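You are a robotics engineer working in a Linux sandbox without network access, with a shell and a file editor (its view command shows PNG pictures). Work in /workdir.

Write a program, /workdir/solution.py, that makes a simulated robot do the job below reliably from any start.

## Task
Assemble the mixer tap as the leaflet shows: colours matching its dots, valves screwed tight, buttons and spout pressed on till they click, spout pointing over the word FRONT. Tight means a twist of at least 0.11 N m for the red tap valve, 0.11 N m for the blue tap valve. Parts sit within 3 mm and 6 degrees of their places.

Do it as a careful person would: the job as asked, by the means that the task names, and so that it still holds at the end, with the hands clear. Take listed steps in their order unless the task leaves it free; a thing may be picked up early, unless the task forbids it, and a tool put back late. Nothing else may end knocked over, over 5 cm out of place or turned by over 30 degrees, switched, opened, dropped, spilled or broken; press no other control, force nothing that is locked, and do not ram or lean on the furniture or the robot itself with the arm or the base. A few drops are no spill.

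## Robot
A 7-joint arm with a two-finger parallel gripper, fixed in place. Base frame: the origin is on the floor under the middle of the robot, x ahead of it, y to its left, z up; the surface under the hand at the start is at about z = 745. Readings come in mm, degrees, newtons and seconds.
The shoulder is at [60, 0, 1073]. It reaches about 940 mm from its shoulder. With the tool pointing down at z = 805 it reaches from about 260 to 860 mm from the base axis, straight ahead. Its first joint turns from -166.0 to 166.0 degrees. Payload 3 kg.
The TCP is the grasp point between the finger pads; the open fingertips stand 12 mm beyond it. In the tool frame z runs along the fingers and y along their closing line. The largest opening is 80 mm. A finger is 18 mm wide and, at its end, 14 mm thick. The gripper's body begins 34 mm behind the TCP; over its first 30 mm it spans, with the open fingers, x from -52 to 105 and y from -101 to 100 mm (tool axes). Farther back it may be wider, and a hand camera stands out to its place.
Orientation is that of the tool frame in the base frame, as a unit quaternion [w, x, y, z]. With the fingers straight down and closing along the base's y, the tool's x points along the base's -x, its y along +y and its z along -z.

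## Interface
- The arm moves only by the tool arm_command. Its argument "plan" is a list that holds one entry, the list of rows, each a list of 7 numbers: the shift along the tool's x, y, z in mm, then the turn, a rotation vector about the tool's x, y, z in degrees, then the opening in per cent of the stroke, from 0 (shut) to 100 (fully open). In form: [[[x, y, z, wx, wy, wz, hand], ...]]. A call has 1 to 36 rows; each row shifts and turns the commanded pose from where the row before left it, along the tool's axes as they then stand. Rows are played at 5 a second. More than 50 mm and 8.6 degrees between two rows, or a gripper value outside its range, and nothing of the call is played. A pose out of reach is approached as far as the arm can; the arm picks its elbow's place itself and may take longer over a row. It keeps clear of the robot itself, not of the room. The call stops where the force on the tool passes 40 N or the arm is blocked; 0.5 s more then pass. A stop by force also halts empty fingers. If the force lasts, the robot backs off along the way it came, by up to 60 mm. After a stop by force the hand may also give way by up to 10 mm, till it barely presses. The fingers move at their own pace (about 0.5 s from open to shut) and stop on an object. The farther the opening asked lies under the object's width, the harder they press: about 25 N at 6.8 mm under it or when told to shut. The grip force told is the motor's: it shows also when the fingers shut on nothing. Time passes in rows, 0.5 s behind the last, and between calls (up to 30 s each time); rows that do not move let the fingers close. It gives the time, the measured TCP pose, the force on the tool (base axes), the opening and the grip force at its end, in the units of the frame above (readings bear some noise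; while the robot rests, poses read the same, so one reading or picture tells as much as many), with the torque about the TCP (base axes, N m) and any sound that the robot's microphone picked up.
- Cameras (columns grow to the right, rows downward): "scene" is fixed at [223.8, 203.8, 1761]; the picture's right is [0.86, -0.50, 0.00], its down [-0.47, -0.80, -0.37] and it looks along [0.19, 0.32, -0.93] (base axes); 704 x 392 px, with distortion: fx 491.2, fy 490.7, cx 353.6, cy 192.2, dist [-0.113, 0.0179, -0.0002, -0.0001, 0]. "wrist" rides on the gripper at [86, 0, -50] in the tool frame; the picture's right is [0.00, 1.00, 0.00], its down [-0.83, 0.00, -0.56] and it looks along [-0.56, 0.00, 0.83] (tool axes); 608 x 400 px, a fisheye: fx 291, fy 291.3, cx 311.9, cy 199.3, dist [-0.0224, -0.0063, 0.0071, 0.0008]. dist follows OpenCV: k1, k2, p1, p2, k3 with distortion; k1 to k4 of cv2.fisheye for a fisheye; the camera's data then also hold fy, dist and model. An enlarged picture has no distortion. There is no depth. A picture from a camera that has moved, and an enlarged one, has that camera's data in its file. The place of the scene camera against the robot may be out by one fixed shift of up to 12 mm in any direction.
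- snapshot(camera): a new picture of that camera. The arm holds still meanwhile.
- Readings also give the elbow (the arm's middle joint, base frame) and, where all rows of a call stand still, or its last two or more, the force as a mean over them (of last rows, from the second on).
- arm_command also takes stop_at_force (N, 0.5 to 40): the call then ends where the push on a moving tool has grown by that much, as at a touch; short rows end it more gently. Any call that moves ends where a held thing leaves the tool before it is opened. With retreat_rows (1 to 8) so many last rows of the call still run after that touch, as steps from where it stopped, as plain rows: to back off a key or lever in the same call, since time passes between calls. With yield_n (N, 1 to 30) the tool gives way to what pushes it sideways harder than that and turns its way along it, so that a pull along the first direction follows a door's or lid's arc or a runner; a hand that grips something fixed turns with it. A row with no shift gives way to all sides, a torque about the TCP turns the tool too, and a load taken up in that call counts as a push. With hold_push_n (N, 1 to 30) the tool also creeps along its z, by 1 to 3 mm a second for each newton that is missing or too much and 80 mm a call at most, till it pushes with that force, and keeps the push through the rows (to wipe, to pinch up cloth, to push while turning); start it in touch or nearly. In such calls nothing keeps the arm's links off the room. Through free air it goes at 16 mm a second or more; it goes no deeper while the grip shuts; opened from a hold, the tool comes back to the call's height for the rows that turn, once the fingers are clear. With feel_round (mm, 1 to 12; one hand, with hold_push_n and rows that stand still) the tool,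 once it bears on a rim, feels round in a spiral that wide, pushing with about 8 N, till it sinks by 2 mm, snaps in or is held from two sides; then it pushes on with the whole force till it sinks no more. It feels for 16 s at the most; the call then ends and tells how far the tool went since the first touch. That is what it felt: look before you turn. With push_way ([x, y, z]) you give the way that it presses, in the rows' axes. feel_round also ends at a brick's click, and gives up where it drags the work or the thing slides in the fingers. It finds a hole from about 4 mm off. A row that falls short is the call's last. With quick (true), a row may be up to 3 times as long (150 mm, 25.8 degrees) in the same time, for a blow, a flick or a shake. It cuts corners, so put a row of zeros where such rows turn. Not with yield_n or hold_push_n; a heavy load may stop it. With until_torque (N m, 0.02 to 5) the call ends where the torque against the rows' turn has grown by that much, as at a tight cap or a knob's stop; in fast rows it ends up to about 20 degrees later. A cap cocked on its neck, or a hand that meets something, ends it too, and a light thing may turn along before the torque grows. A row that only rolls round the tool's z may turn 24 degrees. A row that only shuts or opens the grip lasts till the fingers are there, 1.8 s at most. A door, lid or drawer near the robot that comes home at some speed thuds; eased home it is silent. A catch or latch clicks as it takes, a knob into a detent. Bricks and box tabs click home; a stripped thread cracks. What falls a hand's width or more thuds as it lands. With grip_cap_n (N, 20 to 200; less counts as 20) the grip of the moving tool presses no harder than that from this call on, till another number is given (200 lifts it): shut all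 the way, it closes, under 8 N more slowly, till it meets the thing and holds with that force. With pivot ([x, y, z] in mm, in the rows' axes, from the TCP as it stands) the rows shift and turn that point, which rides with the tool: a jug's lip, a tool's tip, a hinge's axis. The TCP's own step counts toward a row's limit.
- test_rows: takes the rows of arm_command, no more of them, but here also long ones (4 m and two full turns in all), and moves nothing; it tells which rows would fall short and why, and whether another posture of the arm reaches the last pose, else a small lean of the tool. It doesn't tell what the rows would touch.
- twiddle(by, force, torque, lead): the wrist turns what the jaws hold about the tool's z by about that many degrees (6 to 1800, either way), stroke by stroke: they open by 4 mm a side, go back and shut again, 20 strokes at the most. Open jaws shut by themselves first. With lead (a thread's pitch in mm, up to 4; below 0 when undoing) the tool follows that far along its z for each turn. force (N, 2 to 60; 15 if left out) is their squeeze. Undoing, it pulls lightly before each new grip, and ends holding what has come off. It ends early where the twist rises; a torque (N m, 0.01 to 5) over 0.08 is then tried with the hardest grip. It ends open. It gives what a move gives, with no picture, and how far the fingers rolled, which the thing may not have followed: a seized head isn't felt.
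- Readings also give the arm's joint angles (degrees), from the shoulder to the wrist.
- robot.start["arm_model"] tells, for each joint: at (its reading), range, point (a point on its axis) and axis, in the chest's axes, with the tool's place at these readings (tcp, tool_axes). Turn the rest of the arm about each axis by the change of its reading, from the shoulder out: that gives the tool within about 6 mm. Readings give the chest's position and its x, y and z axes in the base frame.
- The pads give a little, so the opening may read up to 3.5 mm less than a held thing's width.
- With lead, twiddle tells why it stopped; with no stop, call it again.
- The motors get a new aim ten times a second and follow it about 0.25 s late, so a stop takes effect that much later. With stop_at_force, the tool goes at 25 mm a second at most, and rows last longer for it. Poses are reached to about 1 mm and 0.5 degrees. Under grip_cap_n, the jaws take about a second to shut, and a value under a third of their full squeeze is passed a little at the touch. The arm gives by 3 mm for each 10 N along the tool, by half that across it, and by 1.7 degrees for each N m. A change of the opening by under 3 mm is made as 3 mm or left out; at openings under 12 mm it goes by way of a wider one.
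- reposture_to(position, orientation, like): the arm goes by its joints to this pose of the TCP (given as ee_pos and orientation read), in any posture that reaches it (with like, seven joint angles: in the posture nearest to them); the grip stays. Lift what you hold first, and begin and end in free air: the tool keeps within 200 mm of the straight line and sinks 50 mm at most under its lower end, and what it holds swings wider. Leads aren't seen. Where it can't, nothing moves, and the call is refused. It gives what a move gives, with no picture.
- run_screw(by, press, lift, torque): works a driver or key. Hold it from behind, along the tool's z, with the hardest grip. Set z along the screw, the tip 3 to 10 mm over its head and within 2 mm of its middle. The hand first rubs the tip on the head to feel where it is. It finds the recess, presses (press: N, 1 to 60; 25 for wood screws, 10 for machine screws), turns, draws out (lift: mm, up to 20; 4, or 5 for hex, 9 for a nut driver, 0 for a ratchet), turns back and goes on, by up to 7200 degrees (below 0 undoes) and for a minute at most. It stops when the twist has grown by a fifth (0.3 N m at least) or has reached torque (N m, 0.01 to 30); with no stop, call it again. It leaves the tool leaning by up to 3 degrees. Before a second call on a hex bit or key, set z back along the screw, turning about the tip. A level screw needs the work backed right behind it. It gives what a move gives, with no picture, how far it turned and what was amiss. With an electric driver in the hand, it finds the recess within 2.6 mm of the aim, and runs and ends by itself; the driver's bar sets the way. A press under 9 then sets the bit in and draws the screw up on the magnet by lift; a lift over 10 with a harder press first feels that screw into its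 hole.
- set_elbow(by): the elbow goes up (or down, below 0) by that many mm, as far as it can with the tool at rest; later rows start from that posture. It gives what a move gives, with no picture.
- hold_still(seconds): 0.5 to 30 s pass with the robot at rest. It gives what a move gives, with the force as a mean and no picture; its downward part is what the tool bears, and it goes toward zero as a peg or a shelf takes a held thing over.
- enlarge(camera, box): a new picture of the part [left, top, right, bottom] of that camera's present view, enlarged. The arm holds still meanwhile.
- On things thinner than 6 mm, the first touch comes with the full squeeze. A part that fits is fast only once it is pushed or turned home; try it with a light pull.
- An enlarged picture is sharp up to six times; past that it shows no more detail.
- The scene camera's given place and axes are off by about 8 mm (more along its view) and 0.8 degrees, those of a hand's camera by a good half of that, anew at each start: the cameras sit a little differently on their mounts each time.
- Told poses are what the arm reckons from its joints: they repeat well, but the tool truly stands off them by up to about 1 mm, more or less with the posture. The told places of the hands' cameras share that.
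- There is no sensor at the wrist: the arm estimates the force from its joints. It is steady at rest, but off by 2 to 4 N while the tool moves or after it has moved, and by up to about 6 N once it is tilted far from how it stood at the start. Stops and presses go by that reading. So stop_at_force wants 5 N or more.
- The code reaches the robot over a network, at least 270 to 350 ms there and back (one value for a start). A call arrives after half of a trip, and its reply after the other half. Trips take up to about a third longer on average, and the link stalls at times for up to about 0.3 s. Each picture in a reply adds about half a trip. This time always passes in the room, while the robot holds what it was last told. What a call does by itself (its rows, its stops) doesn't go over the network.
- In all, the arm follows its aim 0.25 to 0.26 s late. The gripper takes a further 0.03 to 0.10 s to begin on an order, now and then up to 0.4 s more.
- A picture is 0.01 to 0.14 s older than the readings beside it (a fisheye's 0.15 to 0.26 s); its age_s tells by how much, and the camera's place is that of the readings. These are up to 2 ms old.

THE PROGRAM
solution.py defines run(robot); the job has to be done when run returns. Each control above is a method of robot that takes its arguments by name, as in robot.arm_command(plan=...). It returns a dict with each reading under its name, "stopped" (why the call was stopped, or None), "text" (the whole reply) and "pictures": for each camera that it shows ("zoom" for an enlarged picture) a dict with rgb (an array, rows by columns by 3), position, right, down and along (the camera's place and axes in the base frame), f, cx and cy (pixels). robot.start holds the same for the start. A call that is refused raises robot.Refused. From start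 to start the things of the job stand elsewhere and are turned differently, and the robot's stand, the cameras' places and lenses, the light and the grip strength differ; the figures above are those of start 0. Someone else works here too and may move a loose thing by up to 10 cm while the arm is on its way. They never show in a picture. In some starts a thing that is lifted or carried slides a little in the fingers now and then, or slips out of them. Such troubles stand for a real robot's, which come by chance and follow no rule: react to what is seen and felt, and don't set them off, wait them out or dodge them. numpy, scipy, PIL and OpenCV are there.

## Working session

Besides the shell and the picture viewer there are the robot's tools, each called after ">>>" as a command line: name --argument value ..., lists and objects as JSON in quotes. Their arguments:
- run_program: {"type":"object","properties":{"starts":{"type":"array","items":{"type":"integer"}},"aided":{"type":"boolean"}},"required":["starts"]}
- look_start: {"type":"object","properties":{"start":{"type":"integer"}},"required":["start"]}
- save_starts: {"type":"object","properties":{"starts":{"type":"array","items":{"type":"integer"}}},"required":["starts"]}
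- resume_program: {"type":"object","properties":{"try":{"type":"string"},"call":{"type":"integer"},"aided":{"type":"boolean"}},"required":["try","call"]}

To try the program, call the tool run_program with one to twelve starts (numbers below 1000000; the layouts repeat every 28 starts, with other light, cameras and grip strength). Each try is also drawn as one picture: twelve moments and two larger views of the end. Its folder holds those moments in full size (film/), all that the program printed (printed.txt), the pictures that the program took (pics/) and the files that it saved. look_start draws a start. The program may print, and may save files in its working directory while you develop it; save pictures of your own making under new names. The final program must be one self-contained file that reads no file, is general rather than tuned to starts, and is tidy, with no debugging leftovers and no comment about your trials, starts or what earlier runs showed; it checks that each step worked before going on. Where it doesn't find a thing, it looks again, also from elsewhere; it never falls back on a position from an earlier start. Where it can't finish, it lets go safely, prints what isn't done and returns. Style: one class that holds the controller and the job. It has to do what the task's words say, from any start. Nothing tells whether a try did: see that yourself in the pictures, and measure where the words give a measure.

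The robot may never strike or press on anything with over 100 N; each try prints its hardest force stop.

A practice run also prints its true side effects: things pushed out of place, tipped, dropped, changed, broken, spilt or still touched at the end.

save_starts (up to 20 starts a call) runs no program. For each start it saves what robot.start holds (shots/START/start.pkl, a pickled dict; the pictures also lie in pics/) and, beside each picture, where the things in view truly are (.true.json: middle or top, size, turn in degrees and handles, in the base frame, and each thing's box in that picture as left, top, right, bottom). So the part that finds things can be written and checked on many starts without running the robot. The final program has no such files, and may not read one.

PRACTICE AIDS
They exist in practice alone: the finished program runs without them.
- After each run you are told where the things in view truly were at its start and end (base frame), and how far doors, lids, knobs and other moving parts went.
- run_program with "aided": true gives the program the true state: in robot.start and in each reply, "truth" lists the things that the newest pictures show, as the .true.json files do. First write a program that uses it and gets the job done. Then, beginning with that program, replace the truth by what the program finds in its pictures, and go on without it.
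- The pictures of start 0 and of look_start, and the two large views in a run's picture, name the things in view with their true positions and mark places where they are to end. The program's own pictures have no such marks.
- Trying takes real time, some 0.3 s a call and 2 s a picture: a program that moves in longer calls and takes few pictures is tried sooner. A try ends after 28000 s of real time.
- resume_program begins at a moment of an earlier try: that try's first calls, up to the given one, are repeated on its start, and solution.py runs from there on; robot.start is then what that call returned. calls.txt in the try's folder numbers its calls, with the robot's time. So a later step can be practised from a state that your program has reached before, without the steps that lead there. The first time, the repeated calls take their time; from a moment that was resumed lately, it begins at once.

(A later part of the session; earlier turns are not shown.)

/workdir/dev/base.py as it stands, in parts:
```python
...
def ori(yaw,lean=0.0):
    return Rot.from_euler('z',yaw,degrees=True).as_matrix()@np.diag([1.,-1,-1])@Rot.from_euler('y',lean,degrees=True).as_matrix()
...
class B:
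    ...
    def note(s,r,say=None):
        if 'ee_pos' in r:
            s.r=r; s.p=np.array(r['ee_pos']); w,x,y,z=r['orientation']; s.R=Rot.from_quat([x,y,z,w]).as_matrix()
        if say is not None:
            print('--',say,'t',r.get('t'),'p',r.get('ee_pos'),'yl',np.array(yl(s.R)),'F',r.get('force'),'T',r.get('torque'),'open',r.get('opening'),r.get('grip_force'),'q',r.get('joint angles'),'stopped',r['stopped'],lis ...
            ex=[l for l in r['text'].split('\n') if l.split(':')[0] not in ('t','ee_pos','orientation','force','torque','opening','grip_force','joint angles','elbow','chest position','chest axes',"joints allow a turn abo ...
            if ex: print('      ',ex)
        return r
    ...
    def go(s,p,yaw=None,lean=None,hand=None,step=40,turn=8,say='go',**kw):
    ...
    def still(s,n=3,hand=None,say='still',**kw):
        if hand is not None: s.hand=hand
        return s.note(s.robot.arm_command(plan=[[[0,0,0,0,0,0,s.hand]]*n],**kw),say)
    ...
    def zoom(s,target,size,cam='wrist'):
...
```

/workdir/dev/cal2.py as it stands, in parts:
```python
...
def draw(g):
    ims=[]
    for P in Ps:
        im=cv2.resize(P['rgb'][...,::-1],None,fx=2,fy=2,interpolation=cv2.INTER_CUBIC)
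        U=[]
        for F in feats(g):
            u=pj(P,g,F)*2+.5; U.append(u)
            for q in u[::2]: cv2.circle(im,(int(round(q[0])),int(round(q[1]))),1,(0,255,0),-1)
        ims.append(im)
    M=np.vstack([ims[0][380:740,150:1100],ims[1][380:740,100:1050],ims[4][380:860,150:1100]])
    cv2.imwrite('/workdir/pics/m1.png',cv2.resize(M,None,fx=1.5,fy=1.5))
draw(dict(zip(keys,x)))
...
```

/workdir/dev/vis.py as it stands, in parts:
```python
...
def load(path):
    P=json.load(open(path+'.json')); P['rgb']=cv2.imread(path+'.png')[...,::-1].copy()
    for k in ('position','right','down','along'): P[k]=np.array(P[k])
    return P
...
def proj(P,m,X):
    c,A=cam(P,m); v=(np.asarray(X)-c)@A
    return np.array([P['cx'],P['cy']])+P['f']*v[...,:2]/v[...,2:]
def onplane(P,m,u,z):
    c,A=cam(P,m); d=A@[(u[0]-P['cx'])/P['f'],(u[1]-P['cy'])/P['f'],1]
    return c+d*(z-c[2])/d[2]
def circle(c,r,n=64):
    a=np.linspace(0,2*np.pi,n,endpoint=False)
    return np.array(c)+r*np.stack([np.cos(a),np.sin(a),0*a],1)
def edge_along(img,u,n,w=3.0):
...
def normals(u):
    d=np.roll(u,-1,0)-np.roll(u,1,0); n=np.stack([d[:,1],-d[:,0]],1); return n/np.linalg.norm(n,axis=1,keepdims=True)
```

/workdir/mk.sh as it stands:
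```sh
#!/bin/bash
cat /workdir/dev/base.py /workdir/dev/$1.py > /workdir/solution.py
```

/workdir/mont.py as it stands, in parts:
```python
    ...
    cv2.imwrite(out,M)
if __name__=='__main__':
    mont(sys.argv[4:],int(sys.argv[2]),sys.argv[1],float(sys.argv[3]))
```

>>> run_program --starts '[12]' --aided true

```text
start 12: the program ran to its end; ended at 86 s after 94 calls; force stops 0; side effects: none; picture: runs/007_start12/film.png
truly, at the start (base frame, mm): tap shroud middle [357.0, 586.0, 784.0], turned -44.0 degrees; cross handle middle [820.0, 99.0, 781.0], turned -45.0 degrees; tap shroud middle [299.0, 642.0, 784.0], turned -44.0 degrees; cross handle middle [887.0, 166.0, 781.0], turned -45.0 degrees; red tap valve middle [312.0, 539.0, 788.0], turned -44.0 degrees; red index button middle [341.0, 685.0, 778.0], turned -44.0 degrees; blue tap valve middle [254.0, 595.0, 788.0], turned -44.0 degrees; blue index button middle [399.0, 629.0, 778.0], turned -44.0 degrees; tap spout middle [795.0, 208.0, 819.0], turned -45.0 degrees; valve holder middle [325.0, 610.0, 758.0], turned -44.0 degrees; tap body middle [608.0, 332.0, 780.0], turned -45.0 degrees
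truly, at the end (base frame, mm): tap shroud middle [357.0, 586.0, 784.0], turned -44.0 degrees; cross handle middle [820.0, 99.0, 781.0], turned -45.0 degrees; tap shroud middle [299.0, 642.0, 784.0], turned -44.0 degrees; cross handle middle [887.0, 166.0, 781.0], turned -45.0 degrees; red tap valve middle [312.0, 539.0, 788.0], turned -44.0 degrees; red index button middle [341.0, 685.0, 778.0], turned -44.0 degrees; blue tap valve middle [254.0, 595.0, 788.0], turned -44.0 degrees; blue index button middle [399.0, 629.0, 778.0], turned -44.0 degrees; tap spout middle [795.0, 208.0, 819.0], turned -45.0 degrees; tap body middle [608.0, 332.0, 780.0], turned -45.0 degrees; spout holder middle [831.0, 173.0, 781.0], turned -45.0 degrees; mixer tap leaflet middle [753.0, 561.0, 878.0], turned -47.0 degrees
294, 263] 7.79 times
zoom [336, 149, 411, 224] 7.56 times
-- go t 62.1 p [599.8, 249.9, 1049.6] yl [25.1  20.29] F [1.2, -0.4, 0.0] T [0.01, 0.31, 0.07] open 80.0 0.0 q [19.1, 1.1, 5.7, 127.4, 0.0, 31.3, -180.3] stopped None []
-- go t 64.1 p [803.3, 210.7, 1039.3] yl [24.68 19.76] F [-0.4, -0.8, 0.0] T [-0.01, 0.13, 0.11] open 80.0 0.1 q [13.6, 32.3, 2.2, 83.2, 3.2, 45.0, -191.3] stopped None []
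-- still t 65.3 p [802.8, 211.0, 1039.1] yl [24.65 19.84] F [-0.3, -0.7, -0.3] T [0.01, 0.16, 0.08] open 80.0 0.1 q [13.6, 32.1, 2.2, 83.6, 3.1, 44.6, -191.2] stopped None []
       ['mean force: [-0.29, -0.68, -0.4]']
zoom [205, 90, 418, 303] 2.57 times
-- go t 68.5 p [843.6, 163.0, 1020.8] yl [-14.72   3.03] F [0.3, -0.5, -0.2] T [0.03, 0.31, 0.13] open 80.0 0.0 q [13.5, 65.8, -5.8, 22.2, 3.8, 89.4, -154.0] stopped None []
       ['out of reach, approached as far as the arm can: row 6 (row 6: the arm is stretched; short by 5.0 mm and 3.0 degrees)']
-- still t 69.8 p [843.4, 163.3, 1021.3] yl [-14.6    3.03] F [0.5, -0.6, 0.0] T [0.1, 0.37, 0.12] open 80.0 0.1 q [13.5, 65.7, -5.8, 22.3, 3.8, 89.4, -154.1] stopped None []
       ['mean force: [0.61, -0.68, -0.1]']
zoom [169, 79, 390, 300] 2.36 times
-- go t 73.6 p [795.2, 106.5, 991.6] yl [-90.25  -9.98] F [0.5, -2.3, -1.0] T [0.29, 0.24, 0.12] open 80.0 0.1 q [13.3, 39.8, -10.5, 72.9, 18.0, 67.8, -91.4] stopped None []
-- still t 74.8 p [795.3, 106.7, 992.0] yl [-89.93  -9.9 ] F [0.6, -2.6, -0.9] T [0.26, 0.26, 0.17] open 80.0 0.1 q [13.3, 39.8, -10.5, 72.8, 17.9, 67.9, -91.6] stopped None []
       ['mean force: [0.57, -2.67, -0.87]']
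zoom [197, 84, 425, 312] 2.36 times
-- go t 78.5 p [699.7, 173.4, 993.3] yl [-160.2   -10.06] F [0.5, -1.1, -0.7] T [0.1, 0.39, 0.11] open 80.0 0.0 q [36.1, 20.8, -23.0, 107.0, 13.0, 44.3, -13.2] stopped None []
-- still t 79.7 p [700.0, 173.0, 992.3] yl [-159.98  -10.06] F [0.4, -0.9, -0.3] T [0.18, 0.3, 0.16] open 80.0 0.0 q [36.1, 20.9, -22.9, 106.9, 13.0, 44.3, -13.4] stopped None []
       ['mean force: [0.5, -0.96, -0.42]']
zoom [197, 84, 425, 311] 2.36 times
-- go t 83.3 p [713.4, 290.1, 984.0] yl [134.94 -15.04] F [0.0, 0.1, 1.6] T [-0.09, 0.22, -0.05] open 80.0 0.1 q [56.2, 37.3, -37.1, 88.4, 8.8, 55.6, 66.5] stopped None []
-- still t 84.5 p [713.2, 290.1, 983.1] yl [135.03 -14.99] F [0.2, -0.1, 1.7] T [0.0, 0.36, 0.16] open 80.0 0.0 q [56.2, 37.4, -37.0, 88.3, 8.7, 55.7, 66.5] stopped None []
       ['mean force: [0.16, -0.14, 1.69]']
zoom [198, 84, 425, 311] 2.37 times
```

```bash
cd /workdir; d=$(ls -d runs/* | tail -1); grep -v still $d/printed.txt | grep -v 'mean force' | grep -v zoom| cut -c1-220; ls $d/pics/*zoom.png | xargs -n1 basename | tr '\n' ' '
```

```text
-- go t 1.7 p [449.7, 299.6, 1050.0] yl [-144.72   -0.07] F [0.4, -0.2, -0.6] T [0.01, 0.34, 0.04] open 80.0 0.2 q [48.6, -8.3, -10.8, 131.2, -1.6, 56.9, 3.5] stopped None []
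-- go t 3.1 p [458.7, 227.5, 1134.1] yl [-144.98   -0.04] F [1.2, -1.0, -1.7] T [-0.09, 0.37, 0.06] open 80.0 0.0 q [44.4, -18.3, -13.2, 128.3, -4.6, 69.5, -1.5] stopped None []
-- go t 9.0 p [541.7, 284.6, 984.8] yl [-145.45    0.11] F [-1.4, -1.9, -0.7] T [0.07, 0.08, 0.0] open 80.0 0.1 q [43.6, 7.9, -13.3, 122.2, 2.5, 50.2, -5.8] stopped None []
-- go t 14.8 p [590.3, 320.9, 891.6] yl [-144.94    0.29] F [0.4, -0.7, -0.9] T [0.17, 0.33, 0.15] open 80.0 0.0 q [44.5, 26.1, -14.0, 111.4, 8.5, 43.7, -9.4] stopped None []
-- go t 21.7 p [591.6, 351.8, 901.0] yl [129.69   0.15] F [0.2, -1.8, -0.3] T [0.21, 0.28, 0.02] open 80.0 0.0 q [59.2, 30.2, -28.0, 106.8, 19.0, 47.6, 71.7] stopped None []
-- go t 27.8 p [546.4, 405.1, 1105.4] yl [130.1   10.06] F [0.1, -2.5, -1.8] T [0.27, 0.31, -0.05] open 80.0 0.0 q [60.1, 15.4, -26.2, 95.0, 17.5, 72.8, 79.1] stopped None []
-- go t 37.1 p [655.5, 249.6, 1105.5] yl [-60.01  10.05] F [-0.5, -0.2, 0.6] T [0.05, 0.26, -0.04] open 80.0 0.1 q [37.1, 16.2, -13.3, 93.0, -6.8, 70.8, -93.5] stopped None []
-- go t 43.1 p [621.7, 309.7, 901.0] yl [-59.9    0.24] F [-0.3, -1.2, -0.1] T [0.22, 0.05, -0.05] open 80.0 0.0 q [37.4, 27.8, -9.2, 106.5, 5.7, 45.8, -94.8] stopped None []
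-- go t 50.1 p [594.4, 326.4, 903.5] yl [25.38 19.89] F [0.2, -0.8, -0.6] T [0.09, 0.26, 0.01] open 80.0 0.1 q [25.7, 20.8, 5.0, 124.8, -12.4, 15.0, -163.9] stopped None []
-- go t 56.2 p [641.8, 346.9, 1116.3] yl [25.11 20.07] F [0.1, -0.2, -1.2] T [-0.05, 0.22, 0.05] open 80.0 0.0 q [24.2, 11.0, 7.5, 103.9, -5.0, 45.2, -170.9] stopped None []
-- go t 62.1 p [599.8, 249.9, 1049.6] yl [25.1  20.29] F [1.2, -0.4, 0.0] T [0.01, 0.31, 0.07] open 80.0 0.0 q [19.1, 1.1, 5.7, 127.4, 0.0, 31.3, -180.3] stopped None []
-- go t 64.1 p [803.3, 210.7, 1039.3] yl [24.68 19.76] F [-0.4, -0.8, 0.0] T [-0.01, 0.13, 0.11] open 80.0 0.1 q [13.6, 32.3, 2.2, 83.2, 3.2, 45.0, -191.3] stopped None []
-- go t 68.5 p [843.6, 163.0, 1020.8] yl [-14.72   3.03] F [0.3, -0.5, -0.2] T [0.03, 0.31, 0.13] open 80.0 0.0 q [13.5, 65.8, -5.8, 22.2, 3.8, 89.4, -154.0] stopped None []
       ['out of reach, approached as far as the arm can: row 6 (row 6: the arm is stretched; short by 5.0 mm and 3.0 degrees)']
-- go t 73.6 p [795.2, 106.5, 991.6] yl [-90.25  -9.98] F [0.5, -2.3, -1.0] T [0.29, 0.24, 0.12] open 80.0 0.1 q [13.3, 39.8, -10.5, 72.9, 18.0, 67.8, -91.4] stopped None []
-- go t 78.5 p [699.7, 173.4, 993.3] yl [-160.2   -10.06] F [0.5, -1.1, -0.7] T [0.1, 0.39, 0.11] open 80.0 0.0 q [36.1, 20.8, -23.0, 107.0, 13.0, 44.3, -13.2] stopped None []
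-- go t 83.3 p [713.4, 290.1, 984.0] yl [134.94 -15.04] F [0.0, 0.1, 1.6] T [-0.09, 0.22, -0.05] open 80.0 0.1 q [56.2, 37.3, -37.1, 88.4, 8.8, 55.6, 66.5] stopped None []
005_zoom.png 008_zoom.png 010_zoom.png 015_zoom.png 017_zoom.png 019_zoom.png 024_zoom.png 026_zoom.png 028_zoom.png 033_zoom.png 035_zoom.png 037_zoom.png 042_zoom.png 044_zoom.png 046_zoom.png 051_zoom.png 053_zoom.png 055_zoom.png 060_zoom.png 062_zoom.png 064_zoom.png 069_zoom.png 071_zoom.png 073_zoom.png 078_zoom.png 080_zoom.png 082_zoom.png 088_zoom.png 093_zoom.png 098_zoom.png 103_zoom.png 108_zoom.png 
```

```bash
cd /workdir/dev; cat > cal3.py <<'E'
from vis import *
import glob
D='/workdir/runs/007_start12/pics/'
fs=sorted(glob.glob(D+'*zoom.png'))[:27]
Ps=[load(f[:-4]) for f in fs]
names=dict(m0=-.8,m1=2.8,m2=0,m3=0,m4=0,m5=-.3,f=0,bx=607.3,by=332.6,yaw=-44.8,dx=90,dy=-41,dz=758,dr=9,cx=90,cz=807.5,ro=19,ri=10.7,mz=815,mo=16,mi=10)
keys=list(names); x=np.array([names[k] for k in keys],float)
def feats(g):
    a=np.radians(g['yaw']); ex=np.array([np.cos(a),np.sin(a),0]); ey=np.array([-np.sin(a),np.cos(a),0]); c=np.array([g['bx'],g['by'],0]); Z=np.array([0,0,1.])
    F=[]
    for s in (-1,1):
        F.append(circle(c+s*g['dx']*ex+g['dy']*ey+g['dz']*Z,g['dr']))
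        F.append(circle(c+s*g['cx']*ex+g['cz']*Z,g['ro']))
        F.append(circle(c+s*g['cx']*ex+g['cz']*Z,g['ri']))
    F.append(circle(c+g['mz']*Z,g['mo'])); F.append(circle(c+g['mz']*Z,g['mi']))
    return F
def pj(P,g,X):
    Q=dict(P); Q['f']=P['f']*(1+g['f']/100); return proj(Q,np.array([g[f'm{i}'] for i in range(6)]),X)
def draw(g,idx):
    ims=[]
    for i in idx:
        P=Ps[i]; im=np.zeros((608,608,3),np.uint8); a=P['rgb'][:608,:608,::-1]; im[:a.shape[0],:a.shape[1]]=a
        for F in feats(g):
            for q in pj(P,g,F)[::2]: cv2.circle(im,(int(round(q[0])),int(round(q[1]))),1,(0,255,0),-1)
        ims.append(im)
    cv2.imwrite('/workdir/pics/m1.png',np.vstack([np.hstack(ims[k:k+3]) for k in range(0,len(ims),3)]))
for fixf in (1,0):
  for it in range(10):
    g=dict(zip(keys,x)); E=[]
    for i,P in enumerate(Ps):
        if i%3==0: continue
        im=P['rgb'].astype(float); sc=P['f']/np.linalg.norm(P['position']-[608,332,780])
        for j,F in enumerate(feats(g)):
            if j//3!=i%3-1: continue
            if it<4 and j%3 and fixf: continue
            u=pj(P,g,F)
            if u.min()<5 or u.max()>600: continue
            n=normals(u); e,w=edge_along(im,u,n,sc*(2.5 if it<4 and fixf else .6)); E.append((i,j,e,n,np.minimum(w/1.,1)*(2 if j in(0,3) else 1)/sc))
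    def res(x):
        g=dict(zip(keys,x)); F=feats(g)
        return np.r_[np.concatenate([((pj(Ps[i],g,F[j])-e)*n).sum(1)*w for i,j,e,n,w in E]),g['f']*100*fixf,(x-x1)*.01]
    x1=x.copy(); r=least_squares(res,x,loss='cauchy',f_scale=.3); x=r.x
  print({k:round(float(v),2) for k,v in zip(keys,x)},r.fun.std())
g=dict(zip(keys,x));F=feats(g)
for i,j,e,n,w in E:
    if j in (0,3):
        f=((pj(Ps[i],g,F[j])-e)*n).sum(1)*w/2; print(i,j,np.linalg.lstsq(np.c_[n,np.ones(len(n))],f,rcond=None)[0])
draw(g,[1,7,8,10,16,22])
np.save('m12.npy',x)
E
python3 cal3.py
```

```text
{'m0': -0.75, 'm1': 2.98, 'm2': 0.72, 'm3': 0.11, 'm4': -0.11, 'm5': -0.0, 'f': -0.57, 'bx': 607.2, 'by': 332.63, 'yaw': -44.99, 'dx': 90.59, 'dy': -41.24, 'dz': 758.14, 'dr': 9.03, 'cx': 90.49, 'cz': 808.07, 'ro': 19.06, 'ri': 10.79, 'mz': 815.0, 'mo': 16.0, 'mi': 10.0} 0.9964529454135578
{'m0': -0.75, 'm1': 2.98, 'm2': 0.71, 'm3': 0.11, 'm4': -0.11, 'm5': -0.0, 'f': -0.59, 'bx': 607.19, 'by': 332.63, 'yaw': -44.99, 'dx': 90.61, 'dy': -41.25, 'dz': 758.14, 'dr': 9.03, 'cx': 90.5, 'cz': 808.08, 'ro': 19.06, 'ri': 10.79, 'mz': 815.0, 'mo': 16.0, 'mi': 10.0} 0.22659356203950376
1 0 [0.36 0.1  0.02]
2 3 [ 0.25  0.01 -0.01]
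4 0 [ 0.32 -0.09  0.02]
5 3 [ 0.15 -0.06 -0.02]
7 0 [-0.19 -0.06  0.05]
8 3 [-0.3  -0.08 -0.02]
10 0 [0.   0.22 0.02]
11 3 [ 0.04  0.09 -0.01]
13 0 [-0.21 -0.21  0.01]
14 3 [-0.06 -0.1  -0.04]
16 0 [-0.15  0.04  0.03]
17 3 [-0.13  0.06  0.  ]
19 0 [-0.12 -0.01  0.04]
20 3 [ 0.02 -0.05  0.  ]
22 0 [ 0.1  -0.02  0.01]
23 3 [ 0.21  0.03 -0.02]
25 0 [-0.11  0.06  0.01]
26 3 [-0.04  0.02 -0.02]
```

View /workdir/pics/m1.png

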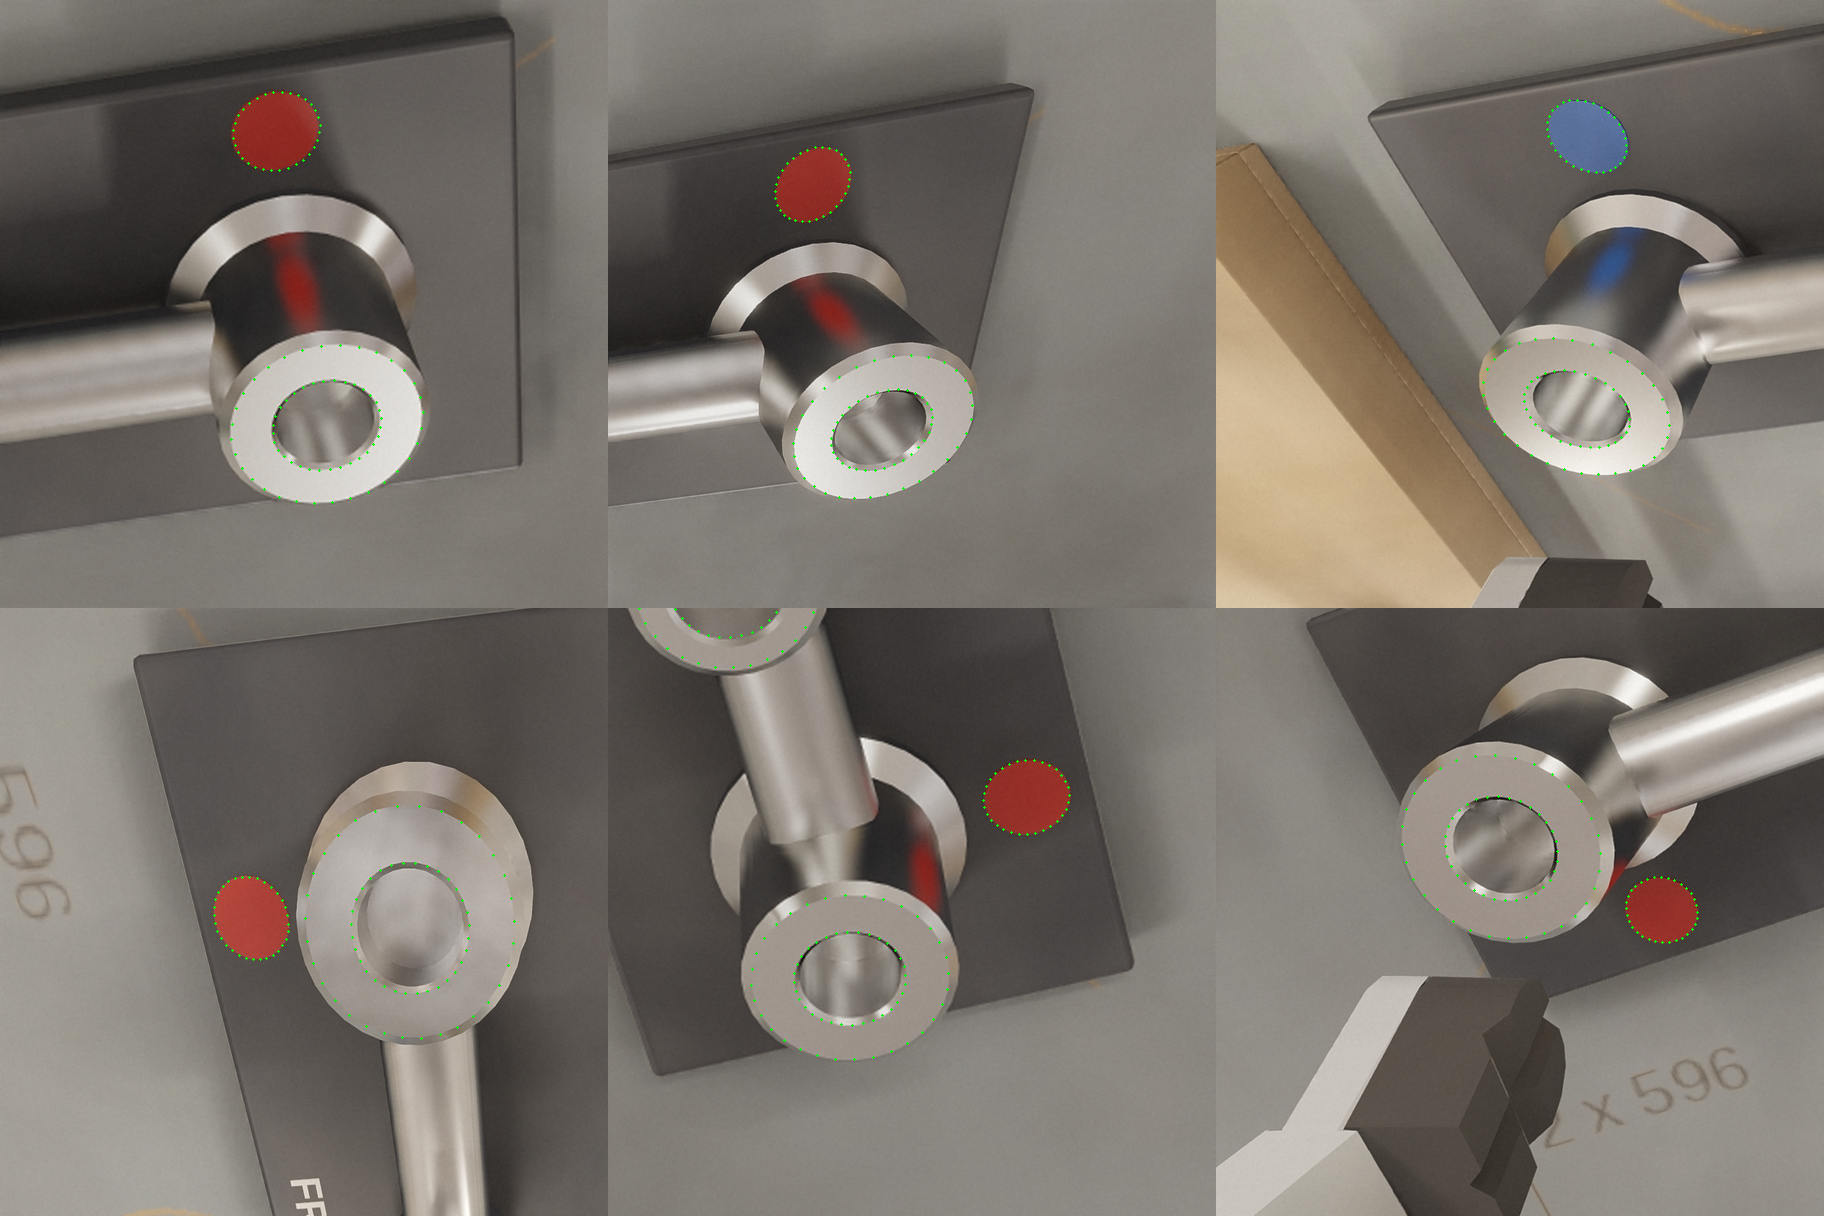

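```bash
cd /workdir/dev; cat > meas1.py <<'E'
from vis import *
x=np.load('m12.npy'); m=x[:6]; fs=1+x[6]/100
def L(p):
    P=load('/workdir/runs/'+p); P['f']*=fs; return P
ex=np.array([1,-1,0])/2**.5; ey=np.array([1,1,0])/2**.5; Z=np.array([0,0,1.])
def ortho(P,o,a,b,ra,rb,sc):
    A,Bb=np.meshgrid(np.arange(ra[0],ra[1],1/sc),np.arange(rb[1],rb[0],-1/sc))
    u=proj(P,m,o+A[...,None]*a+Bb[...,None]*b).astype(np.float32)
    im=cv2.remap(np.ascontiguousarray(P['rgb'][...,::-1]),u[...,0],u[...,1],cv2.INTER_CUBIC)
    st=10 if sc<8 else 2
    for t in range(int(np.ceil(ra[0]/st))*st,ra[1],st):
        X=int((t-ra[0])*sc); cv2.line(im,(X,0),(X,8),(0,255,255),1); 
        if t%(2*st)==0: cv2.putText(im,str(t),(X-8,20),0,.35,(0,255,255),1)
        for t2 in range(int(np.ceil(rb[0]/st))*st,rb[1],st):
            cv2.circle(im,(X,int((rb[1]-t2)*sc)),1,(0,255,0),-1)
    for t in range(int(np.ceil(rb[0]/st))*st,rb[1],st):
        Y=int((rb[1]-t)*sc); cv2.putText(im,str(t),(0,Y+4),0,.35,(0,255,255),1)
    return im
if __name__=='__main__':
    o=709*ey+415*ex+np.array([-.9,.3,1])
    ims=[ortho(L('007_start12/pics/%03d_zoom'%k),o,ey,Z,(-100,100),(760,900),4.5) for k in (98,108,103,88)]
    cv2.imwrite('/workdir/pics/m1.png',np.vstack([np.hstack(ims[:2]),np.hstack(ims[2:])]))
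E
python3 meas1.py
```

```text
(no output)
```

View /workdir/pics/m1.png

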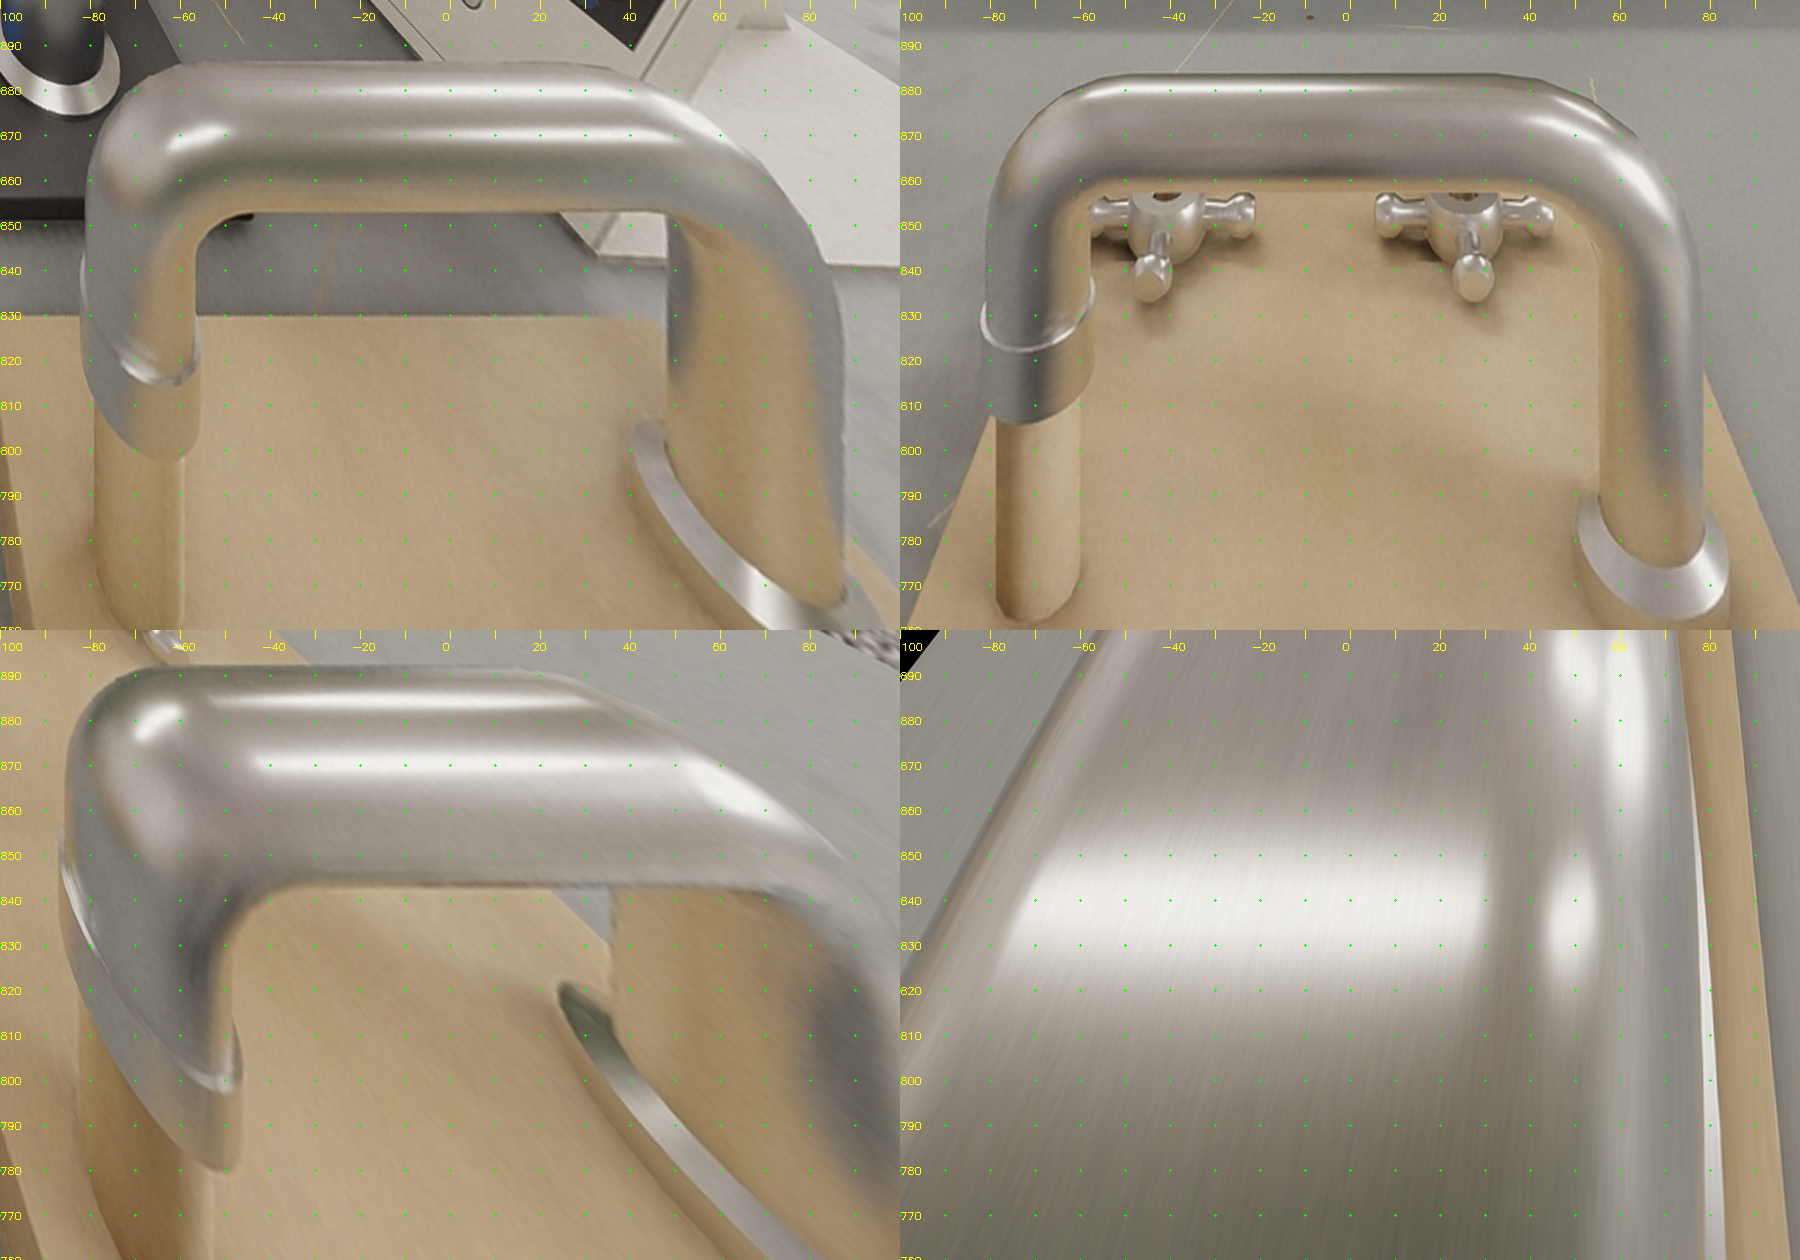

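```bash
cd /workdir/dev; cat > meas2.py <<'E'
from meas1 import *
def tri(obs):
    A=np.zeros((3,3));b=np.zeros(3)
    for P,u in obs:
        c,R=cam(P,m); d=R@[(u[0]-P['cx'])/P['f'],(u[1]-P['cy'])/P['f'],1]; d/=np.linalg.norm(d)
        M=np.eye(3)-np.outer(d,d); A+=M; b+=M@c
    return np.linalg.solve(A,b)
G=lambda k:L('006_start12/pics/%03d_zoom'%k)
v=tri([(G(82),(321,1085-608)),(G(91),(319,1596-1216))]); print('valve top',v)
sh=tri([(G(84),(935-608,1006-608)),(G(93),(920-608,1506-1216))]); print('shroud top',sh)
h=tri([(G(67),(328,350)),(G(74),(1525-1216,294))]); print('handle top',h)
def side(P,o,ra,rb,sc):
    c,R=cam(P,m); d=o-c; d[2]=0; d/=np.linalg.norm(d); a=np.array([d[1],-d[0],0]); o=o.copy(); o[2]=1
    return ortho(P,o,a,Z,ra,rb,sc)
b=onplane(G(95),m,(1529-1216,1505-1216),783); print(b)
ims=[side(G(82),v,(-22,22),(764,828),14),side(G(84),sh,(-22,22),(758,822),14),side(G(86),b,(-22,22),(758,822),14)]
ims2=[ortho(G(93),sh,ex,ey,(-22,22),(-22,22),14),ortho(G(74),h,ex,ey,(-14,30),(-22,22),14),side(G(67),h,(-14,30),(758,802),14)]
cv2.imwrite('/workdir/pics/m1.png',np.vstack([np.hstack(ims),np.hstack(ims2)]))
E
python3 meas2.py
```

```text
valve top [310.11 538.94 824.12]
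shroud top [355.59 586.09 799.37]
handle top [819.33  99.54 788.88]
[397.69 629.24 783.  ]
```

View /workdir/pics/m1.png

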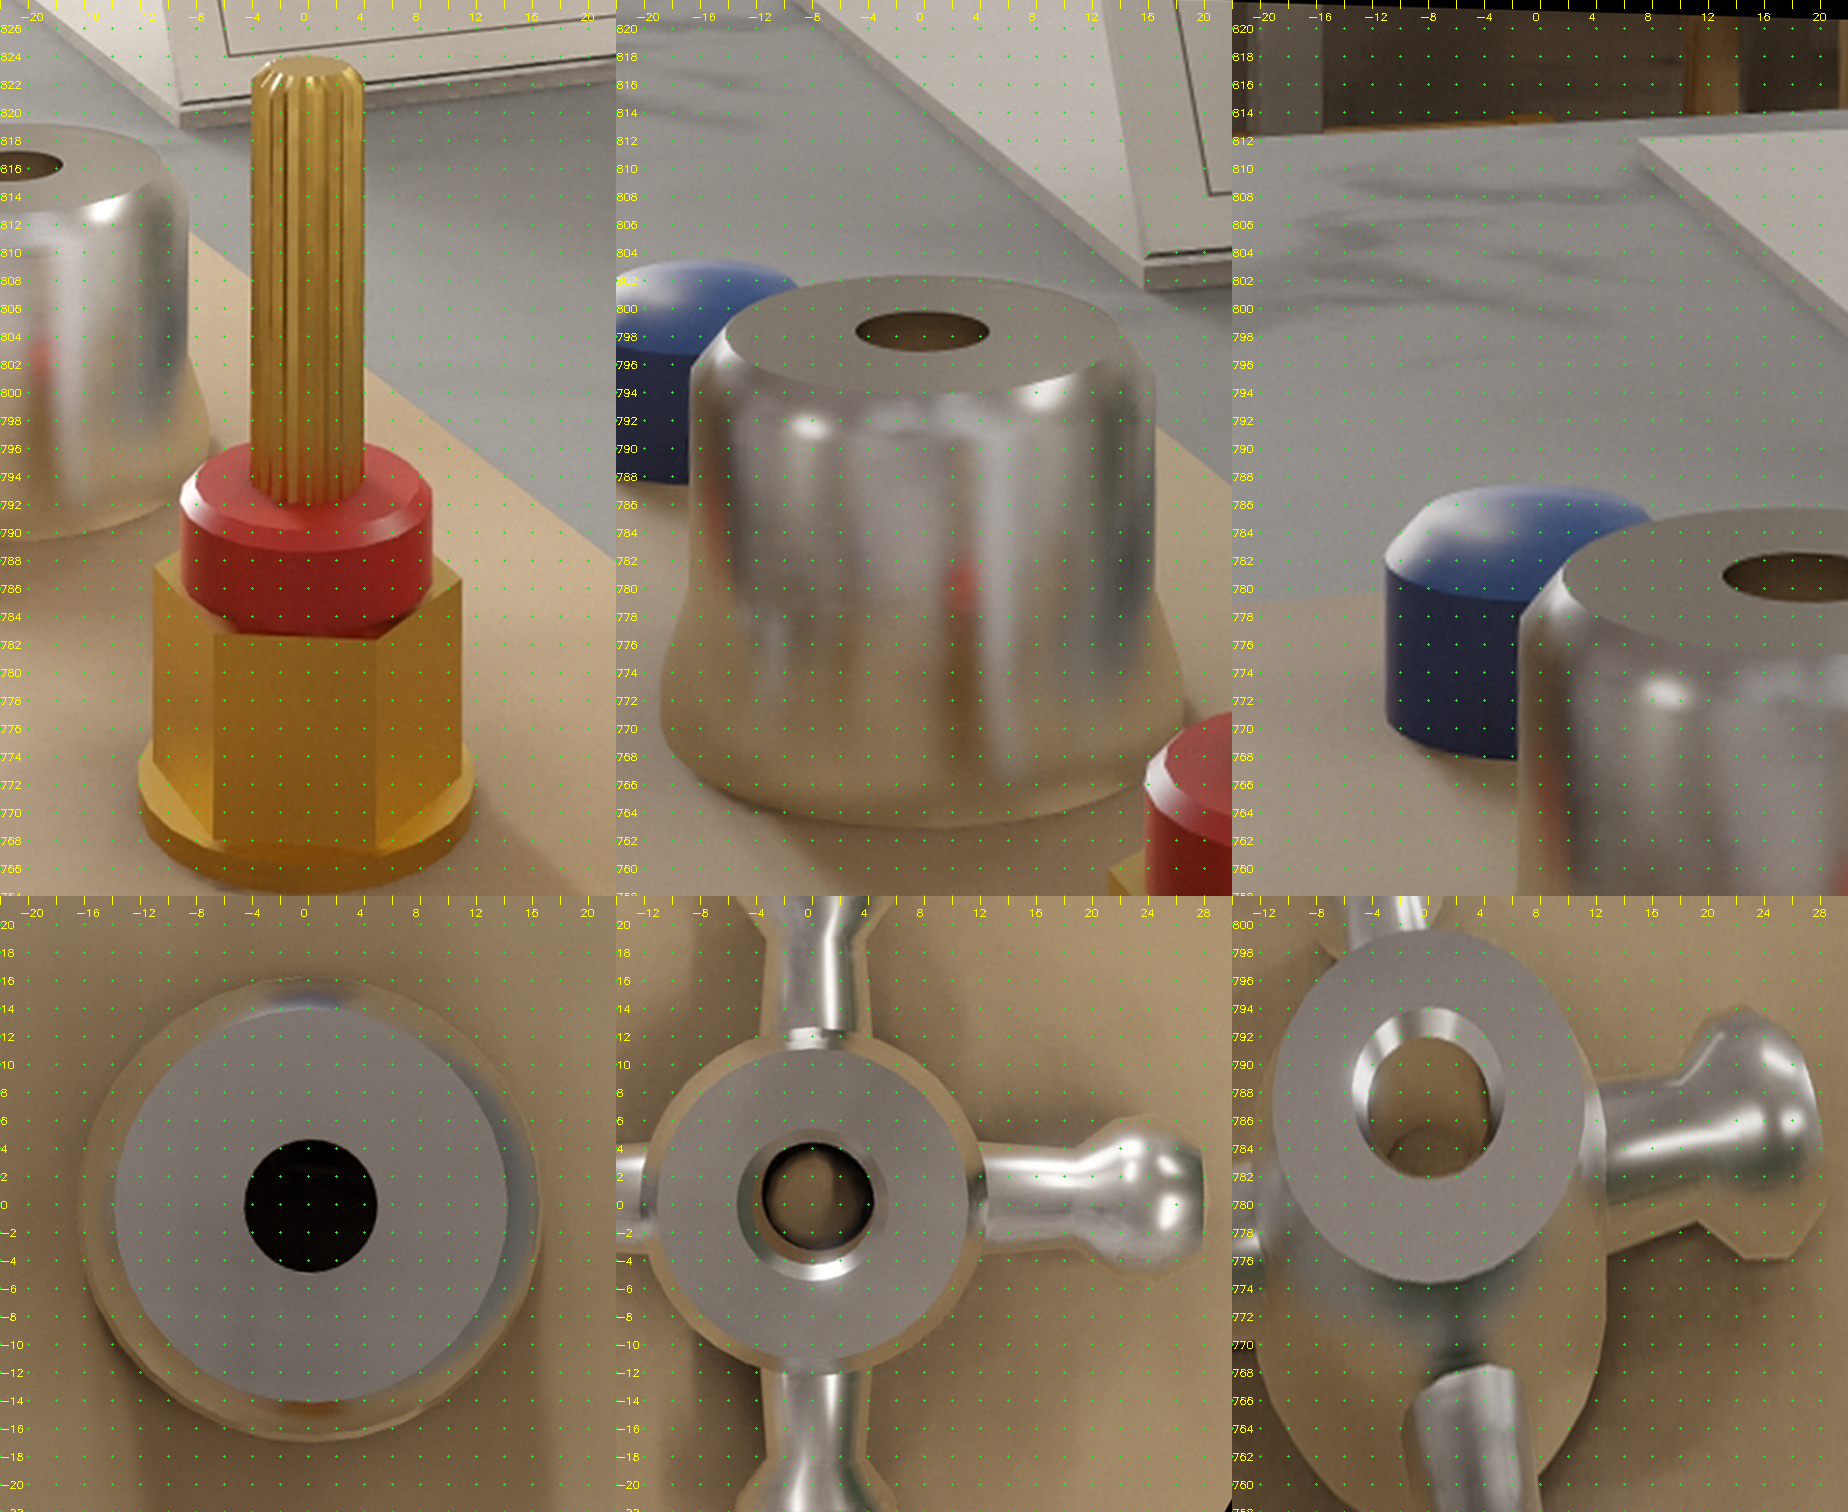

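```bash
cd /workdir; cat >> dev/base.py <<'E'
    def step(s,d,hand=None,n=1,w=(0,0,0),tail=0,say='step',**kw):
        if hand is not None: s.hand=hand
        d=s.R.T@np.array(d,float)/n
        return s.note(s.robot.arm_command(plan=[[[*map(float,d),*[float(a)/n for a in w],s.hand]]*n+[[0,0,0,0,0,0,s.hand]]*tail],**kw),say)
    def fine(s,p,yaw,lean,n=3):
        for k in range(n):
            s.go(p,yaw,lean,say=None); s.still(2,say=None)
            e=s.p-p; print('   fine err',e,Rot.from_matrix(ori(yaw,lean).T@s.R).as_rotvec(degrees=True))
            if np.linalg.norm(e)<.3: break
    def tr(s,name):
        r=s.robot.snapshot(camera='scene')
        print('   TRUTH',[(t['name'],t['centre'],t['yaw'],t['tilt'],t['foot_top_z']) for t in r.get('truth',[]) if name in t['name']])
    def inhand(s):
        s.robot.enlarge(camera='wrist',box=[222,205,402,385])
E
cat > dev/e4.py <<'E'
def run(robot):
    s=B(robot)
    ex=np.array([1,-1,0])/2**.5; ey=np.array([1,1,0])/2**.5
    v=np.array([310.1,538.9,792.5])
    s.go(v+[0,0,70],226+60,0,hand=50)
    s.still(2); s.still(2)
    for d in ([.3,0,0],[.3,0,0],[.3,0,0],[.3,0,0],[0,.5,0],[0,.5,0],[0,-.5,0],[0,-.5,0],[0,0,-.5],[0,0,-.5],[0,0,.5],[0,0,.5]):
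        s.step(d)
    s.fine(v+[0,0,70],226,0)
    s.fine(v,226,0)
    s.still(1,hand=0); s.still(2)
    s.inhand()
    s.step([0,0,60],n=4); s.tr('red tap')
    s.inhand(); s.zoom(s.p,100,'scene')
    c=np.array([607.2,332.6,808])-90*ex
    s.go(s.p+[0,0,30]); s.go(c+[0,0,70],226,0)
    s.fine(c+[0,0,20.5+18+6],226,0)
    s.inhand()
    s.step([0,0,-26],n=13,stop_at_force=8); s.still(3); s.tr('red tap')
    s.inhand()
E
./mk.sh e4
```

```text
(no output)
```

>>> run_program --starts '[12]' --aided true

```text
start 12: the program ran to its end; ended at 58 s after 48 calls; force stops 0; side effects: mx hot valve is still touched; picture: runs/008_start12/film.png
truly, at the start (base frame, mm): tap shroud middle [357.0, 586.0, 784.0], turned -44.0 degrees; cross handle middle [820.0, 99.0, 781.0], turned -45.0 degrees; tap shroud middle [299.0, 642.0, 784.0], turned -44.0 degrees; cross handle middle [887.0, 166.0, 781.0], turned -45.0 degrees; red tap valve middle [312.0, 539.0, 788.0], turned -44.0 degrees; red index button middle [341.0, 685.0, 778.0], turned -44.0 degrees; blue tap valve middle [254.0, 595.0, 788.0], turned -44.0 degrees; blue index button middle [399.0, 629.0, 778.0], turned -44.0 degrees; tap spout middle [795.0, 208.0, 819.0], turned -45.0 degrees; valve holder middle [325.0, 610.0, 758.0], turned -44.0 degrees; tap body middle [608.0, 332.0, 780.0], turned -45.0 degrees
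truly, at the end (base frame, mm): tap shroud middle [357.0, 586.0, 784.0], turned -44.0 degrees; cross handle middle [820.0, 99.0, 781.0], turned -45.0 degrees; tap shroud middle [299.0, 642.0, 784.0], turned -44.0 degrees; cross handle middle [887.0, 166.0, 781.0], turned -45.0 degrees; red tap valve middle [544.0, 396.0, 830.0], turned -44.0 degrees; red index button middle [341.0, 685.0, 778.0], turned -44.0 degrees; blue tap valve middle [254.0, 595.0, 788.0], turned -44.0 degrees; blue index button middle [399.0, 629.0, 778.0], turned -44.0 degrees; tap spout middle [795.0, 208.0, 819.0], turned -45.0 degrees; tap body middle [608.0, 332.0, 780.0], turned -45.0 degrees; mixer tap leaflet middle [753.0, 561.0, 878.0], turned -47.0 degrees; valve holder middle [325.0, 610.0, 758.0], turned -44.0 degrees; spout holder middle [831.0, 173.0, 781.0], turned -45.0 degrees
 stopped None []
-- step t 18.4 p [310.8, 538.2, 862.2] yl [-73.99  -0.07] F [-0.6, -1.3, 1.2] T [0.2, 0.34, 0.08] open 40.0 0.1 q [54.8, 25.3, 10.3, 117.9, -7.3, 37.3, -36.1] stopped None []
   fine err [ 0.6  0.4 -0.1] [-0.09  0.21 -0.16]
   fine err [ 0.4 -0.4  0. ] [ 0.3  -0.12  0.35]
   fine err [-0.6  0.6  0. ] [-0.09  0.21 -0.16]
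   fine err [-0.3 -0.2  0.1] [-0.02 -0.26 -0.16]
   fine err [-0.3 -0.2  0.1] [-0.02 -0.26 -0.16]
   fine err [0.9 0.1 0.3] [-0.07  0.47  0.35]
-- still t 34.8 p [311.0, 538.9, 792.6] yl [-134.36    0.47] F [0.1, -1.7, -0.6] T [0.27, 0.3, -0.16] open 18.4 35.0 q [63.9, 33.6, 1.1, 116.3, -0.8, 30.5, 19.7] stopped None []
       ['mean force: [0.14, -1.7, -0.76]']
-- still t 36.1 p [311.0, 538.9, 792.6] yl [-134.36    0.47] F [0.2, -1.8, -0.7] T [0.27, 0.3, -0.16] open 18.4 34.8 q [63.9, 33.6, 1.1, 116.3, -0.8, 30.5, 19.7] stopped None []
       ['mean force: [0.2, -1.78, -0.73]']
-- step t 38.2 p [310.4, 539.6, 852.1] yl [-134.2     0.51] F [-0.3, -0.2, -1.7] T [0.0, 0.18, 0.07] open 18.4 35.1 q [63.5, 26.3, 1.5, 117.3, -0.9, 36.8, 19.8] stopped None []
   TRUTH [('red tap valve', [312.0, 540.0, 848.0], -44.0, 0, [813.0, 883.0])]
zoom [250, 205, 319, 275] 5.51 times
-- go t 41.2 p [310.3, 538.4, 882.6] yl [-134.2     0.51] F [1.2, 0.2, -1.3] T [-0.02, 0.42, 0.14] open 18.4 34.9 q [63.3, 22.8, 1.8, 117.5, -0.8, 40.2, 19.8] stopped None []
-- go t 44.2 p [544.2, 397.3, 878.1] yl [-134.1    -0.19] F [0.6, -1.0, -2.0] T [0.17, 0.23, 0.24] open 18.4 35.2 q [43.7, 27.6, -4.5, 110.5, 3.3, 41.8, -8.7] stopped None []
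   fine err [-0.66 -0.44 -0.1 ] [0.21 0.09 0.1 ]
   fine err [ 0.44  0.26 -0.6 ] [-0.06 -0.15 -0.01]
   fine err [ 0.24 -0.74  0.4 ] [-0.06 -0.15 -0.01]
-- step t 55.4 p [543.3, 395.8, 834.2] yl [-133.99   -0.15] F [0.2, -0.9, 0.5] T [0.02, 0.25, 0.07] open 18.4 35.0 q [43.0, 32.2, -3.8, 110.5, 3.6, 37.1, -9.0] stopped stopped in row 11: the force on the tool changed by as much as was asked; the commanded pose now lies on the row's line, as far along as the tool got []
       ["stopped in row 11: the force on the tool changed by as much as was asked; the commanded pose now lies on the row's line, as far along as the tool got"]
-- still t 56.9 p [543.3, 395.8, 834.2] yl [-133.99   -0.15] F [0.4, -0.8, 0.3] T [0.04, 0.24, 0.07] open 18.4 35.0 q [43.0, 32.2, -3.8, 110.5, 3.6, 37.1, -9.0] stopped None []
       ['mean force: [0.29, -0.92, 0.36]']
   TRUTH [('red tap valve', [544.0, 396.0, 830.0], -44.0, 0, [795.0, 865.0])]
```

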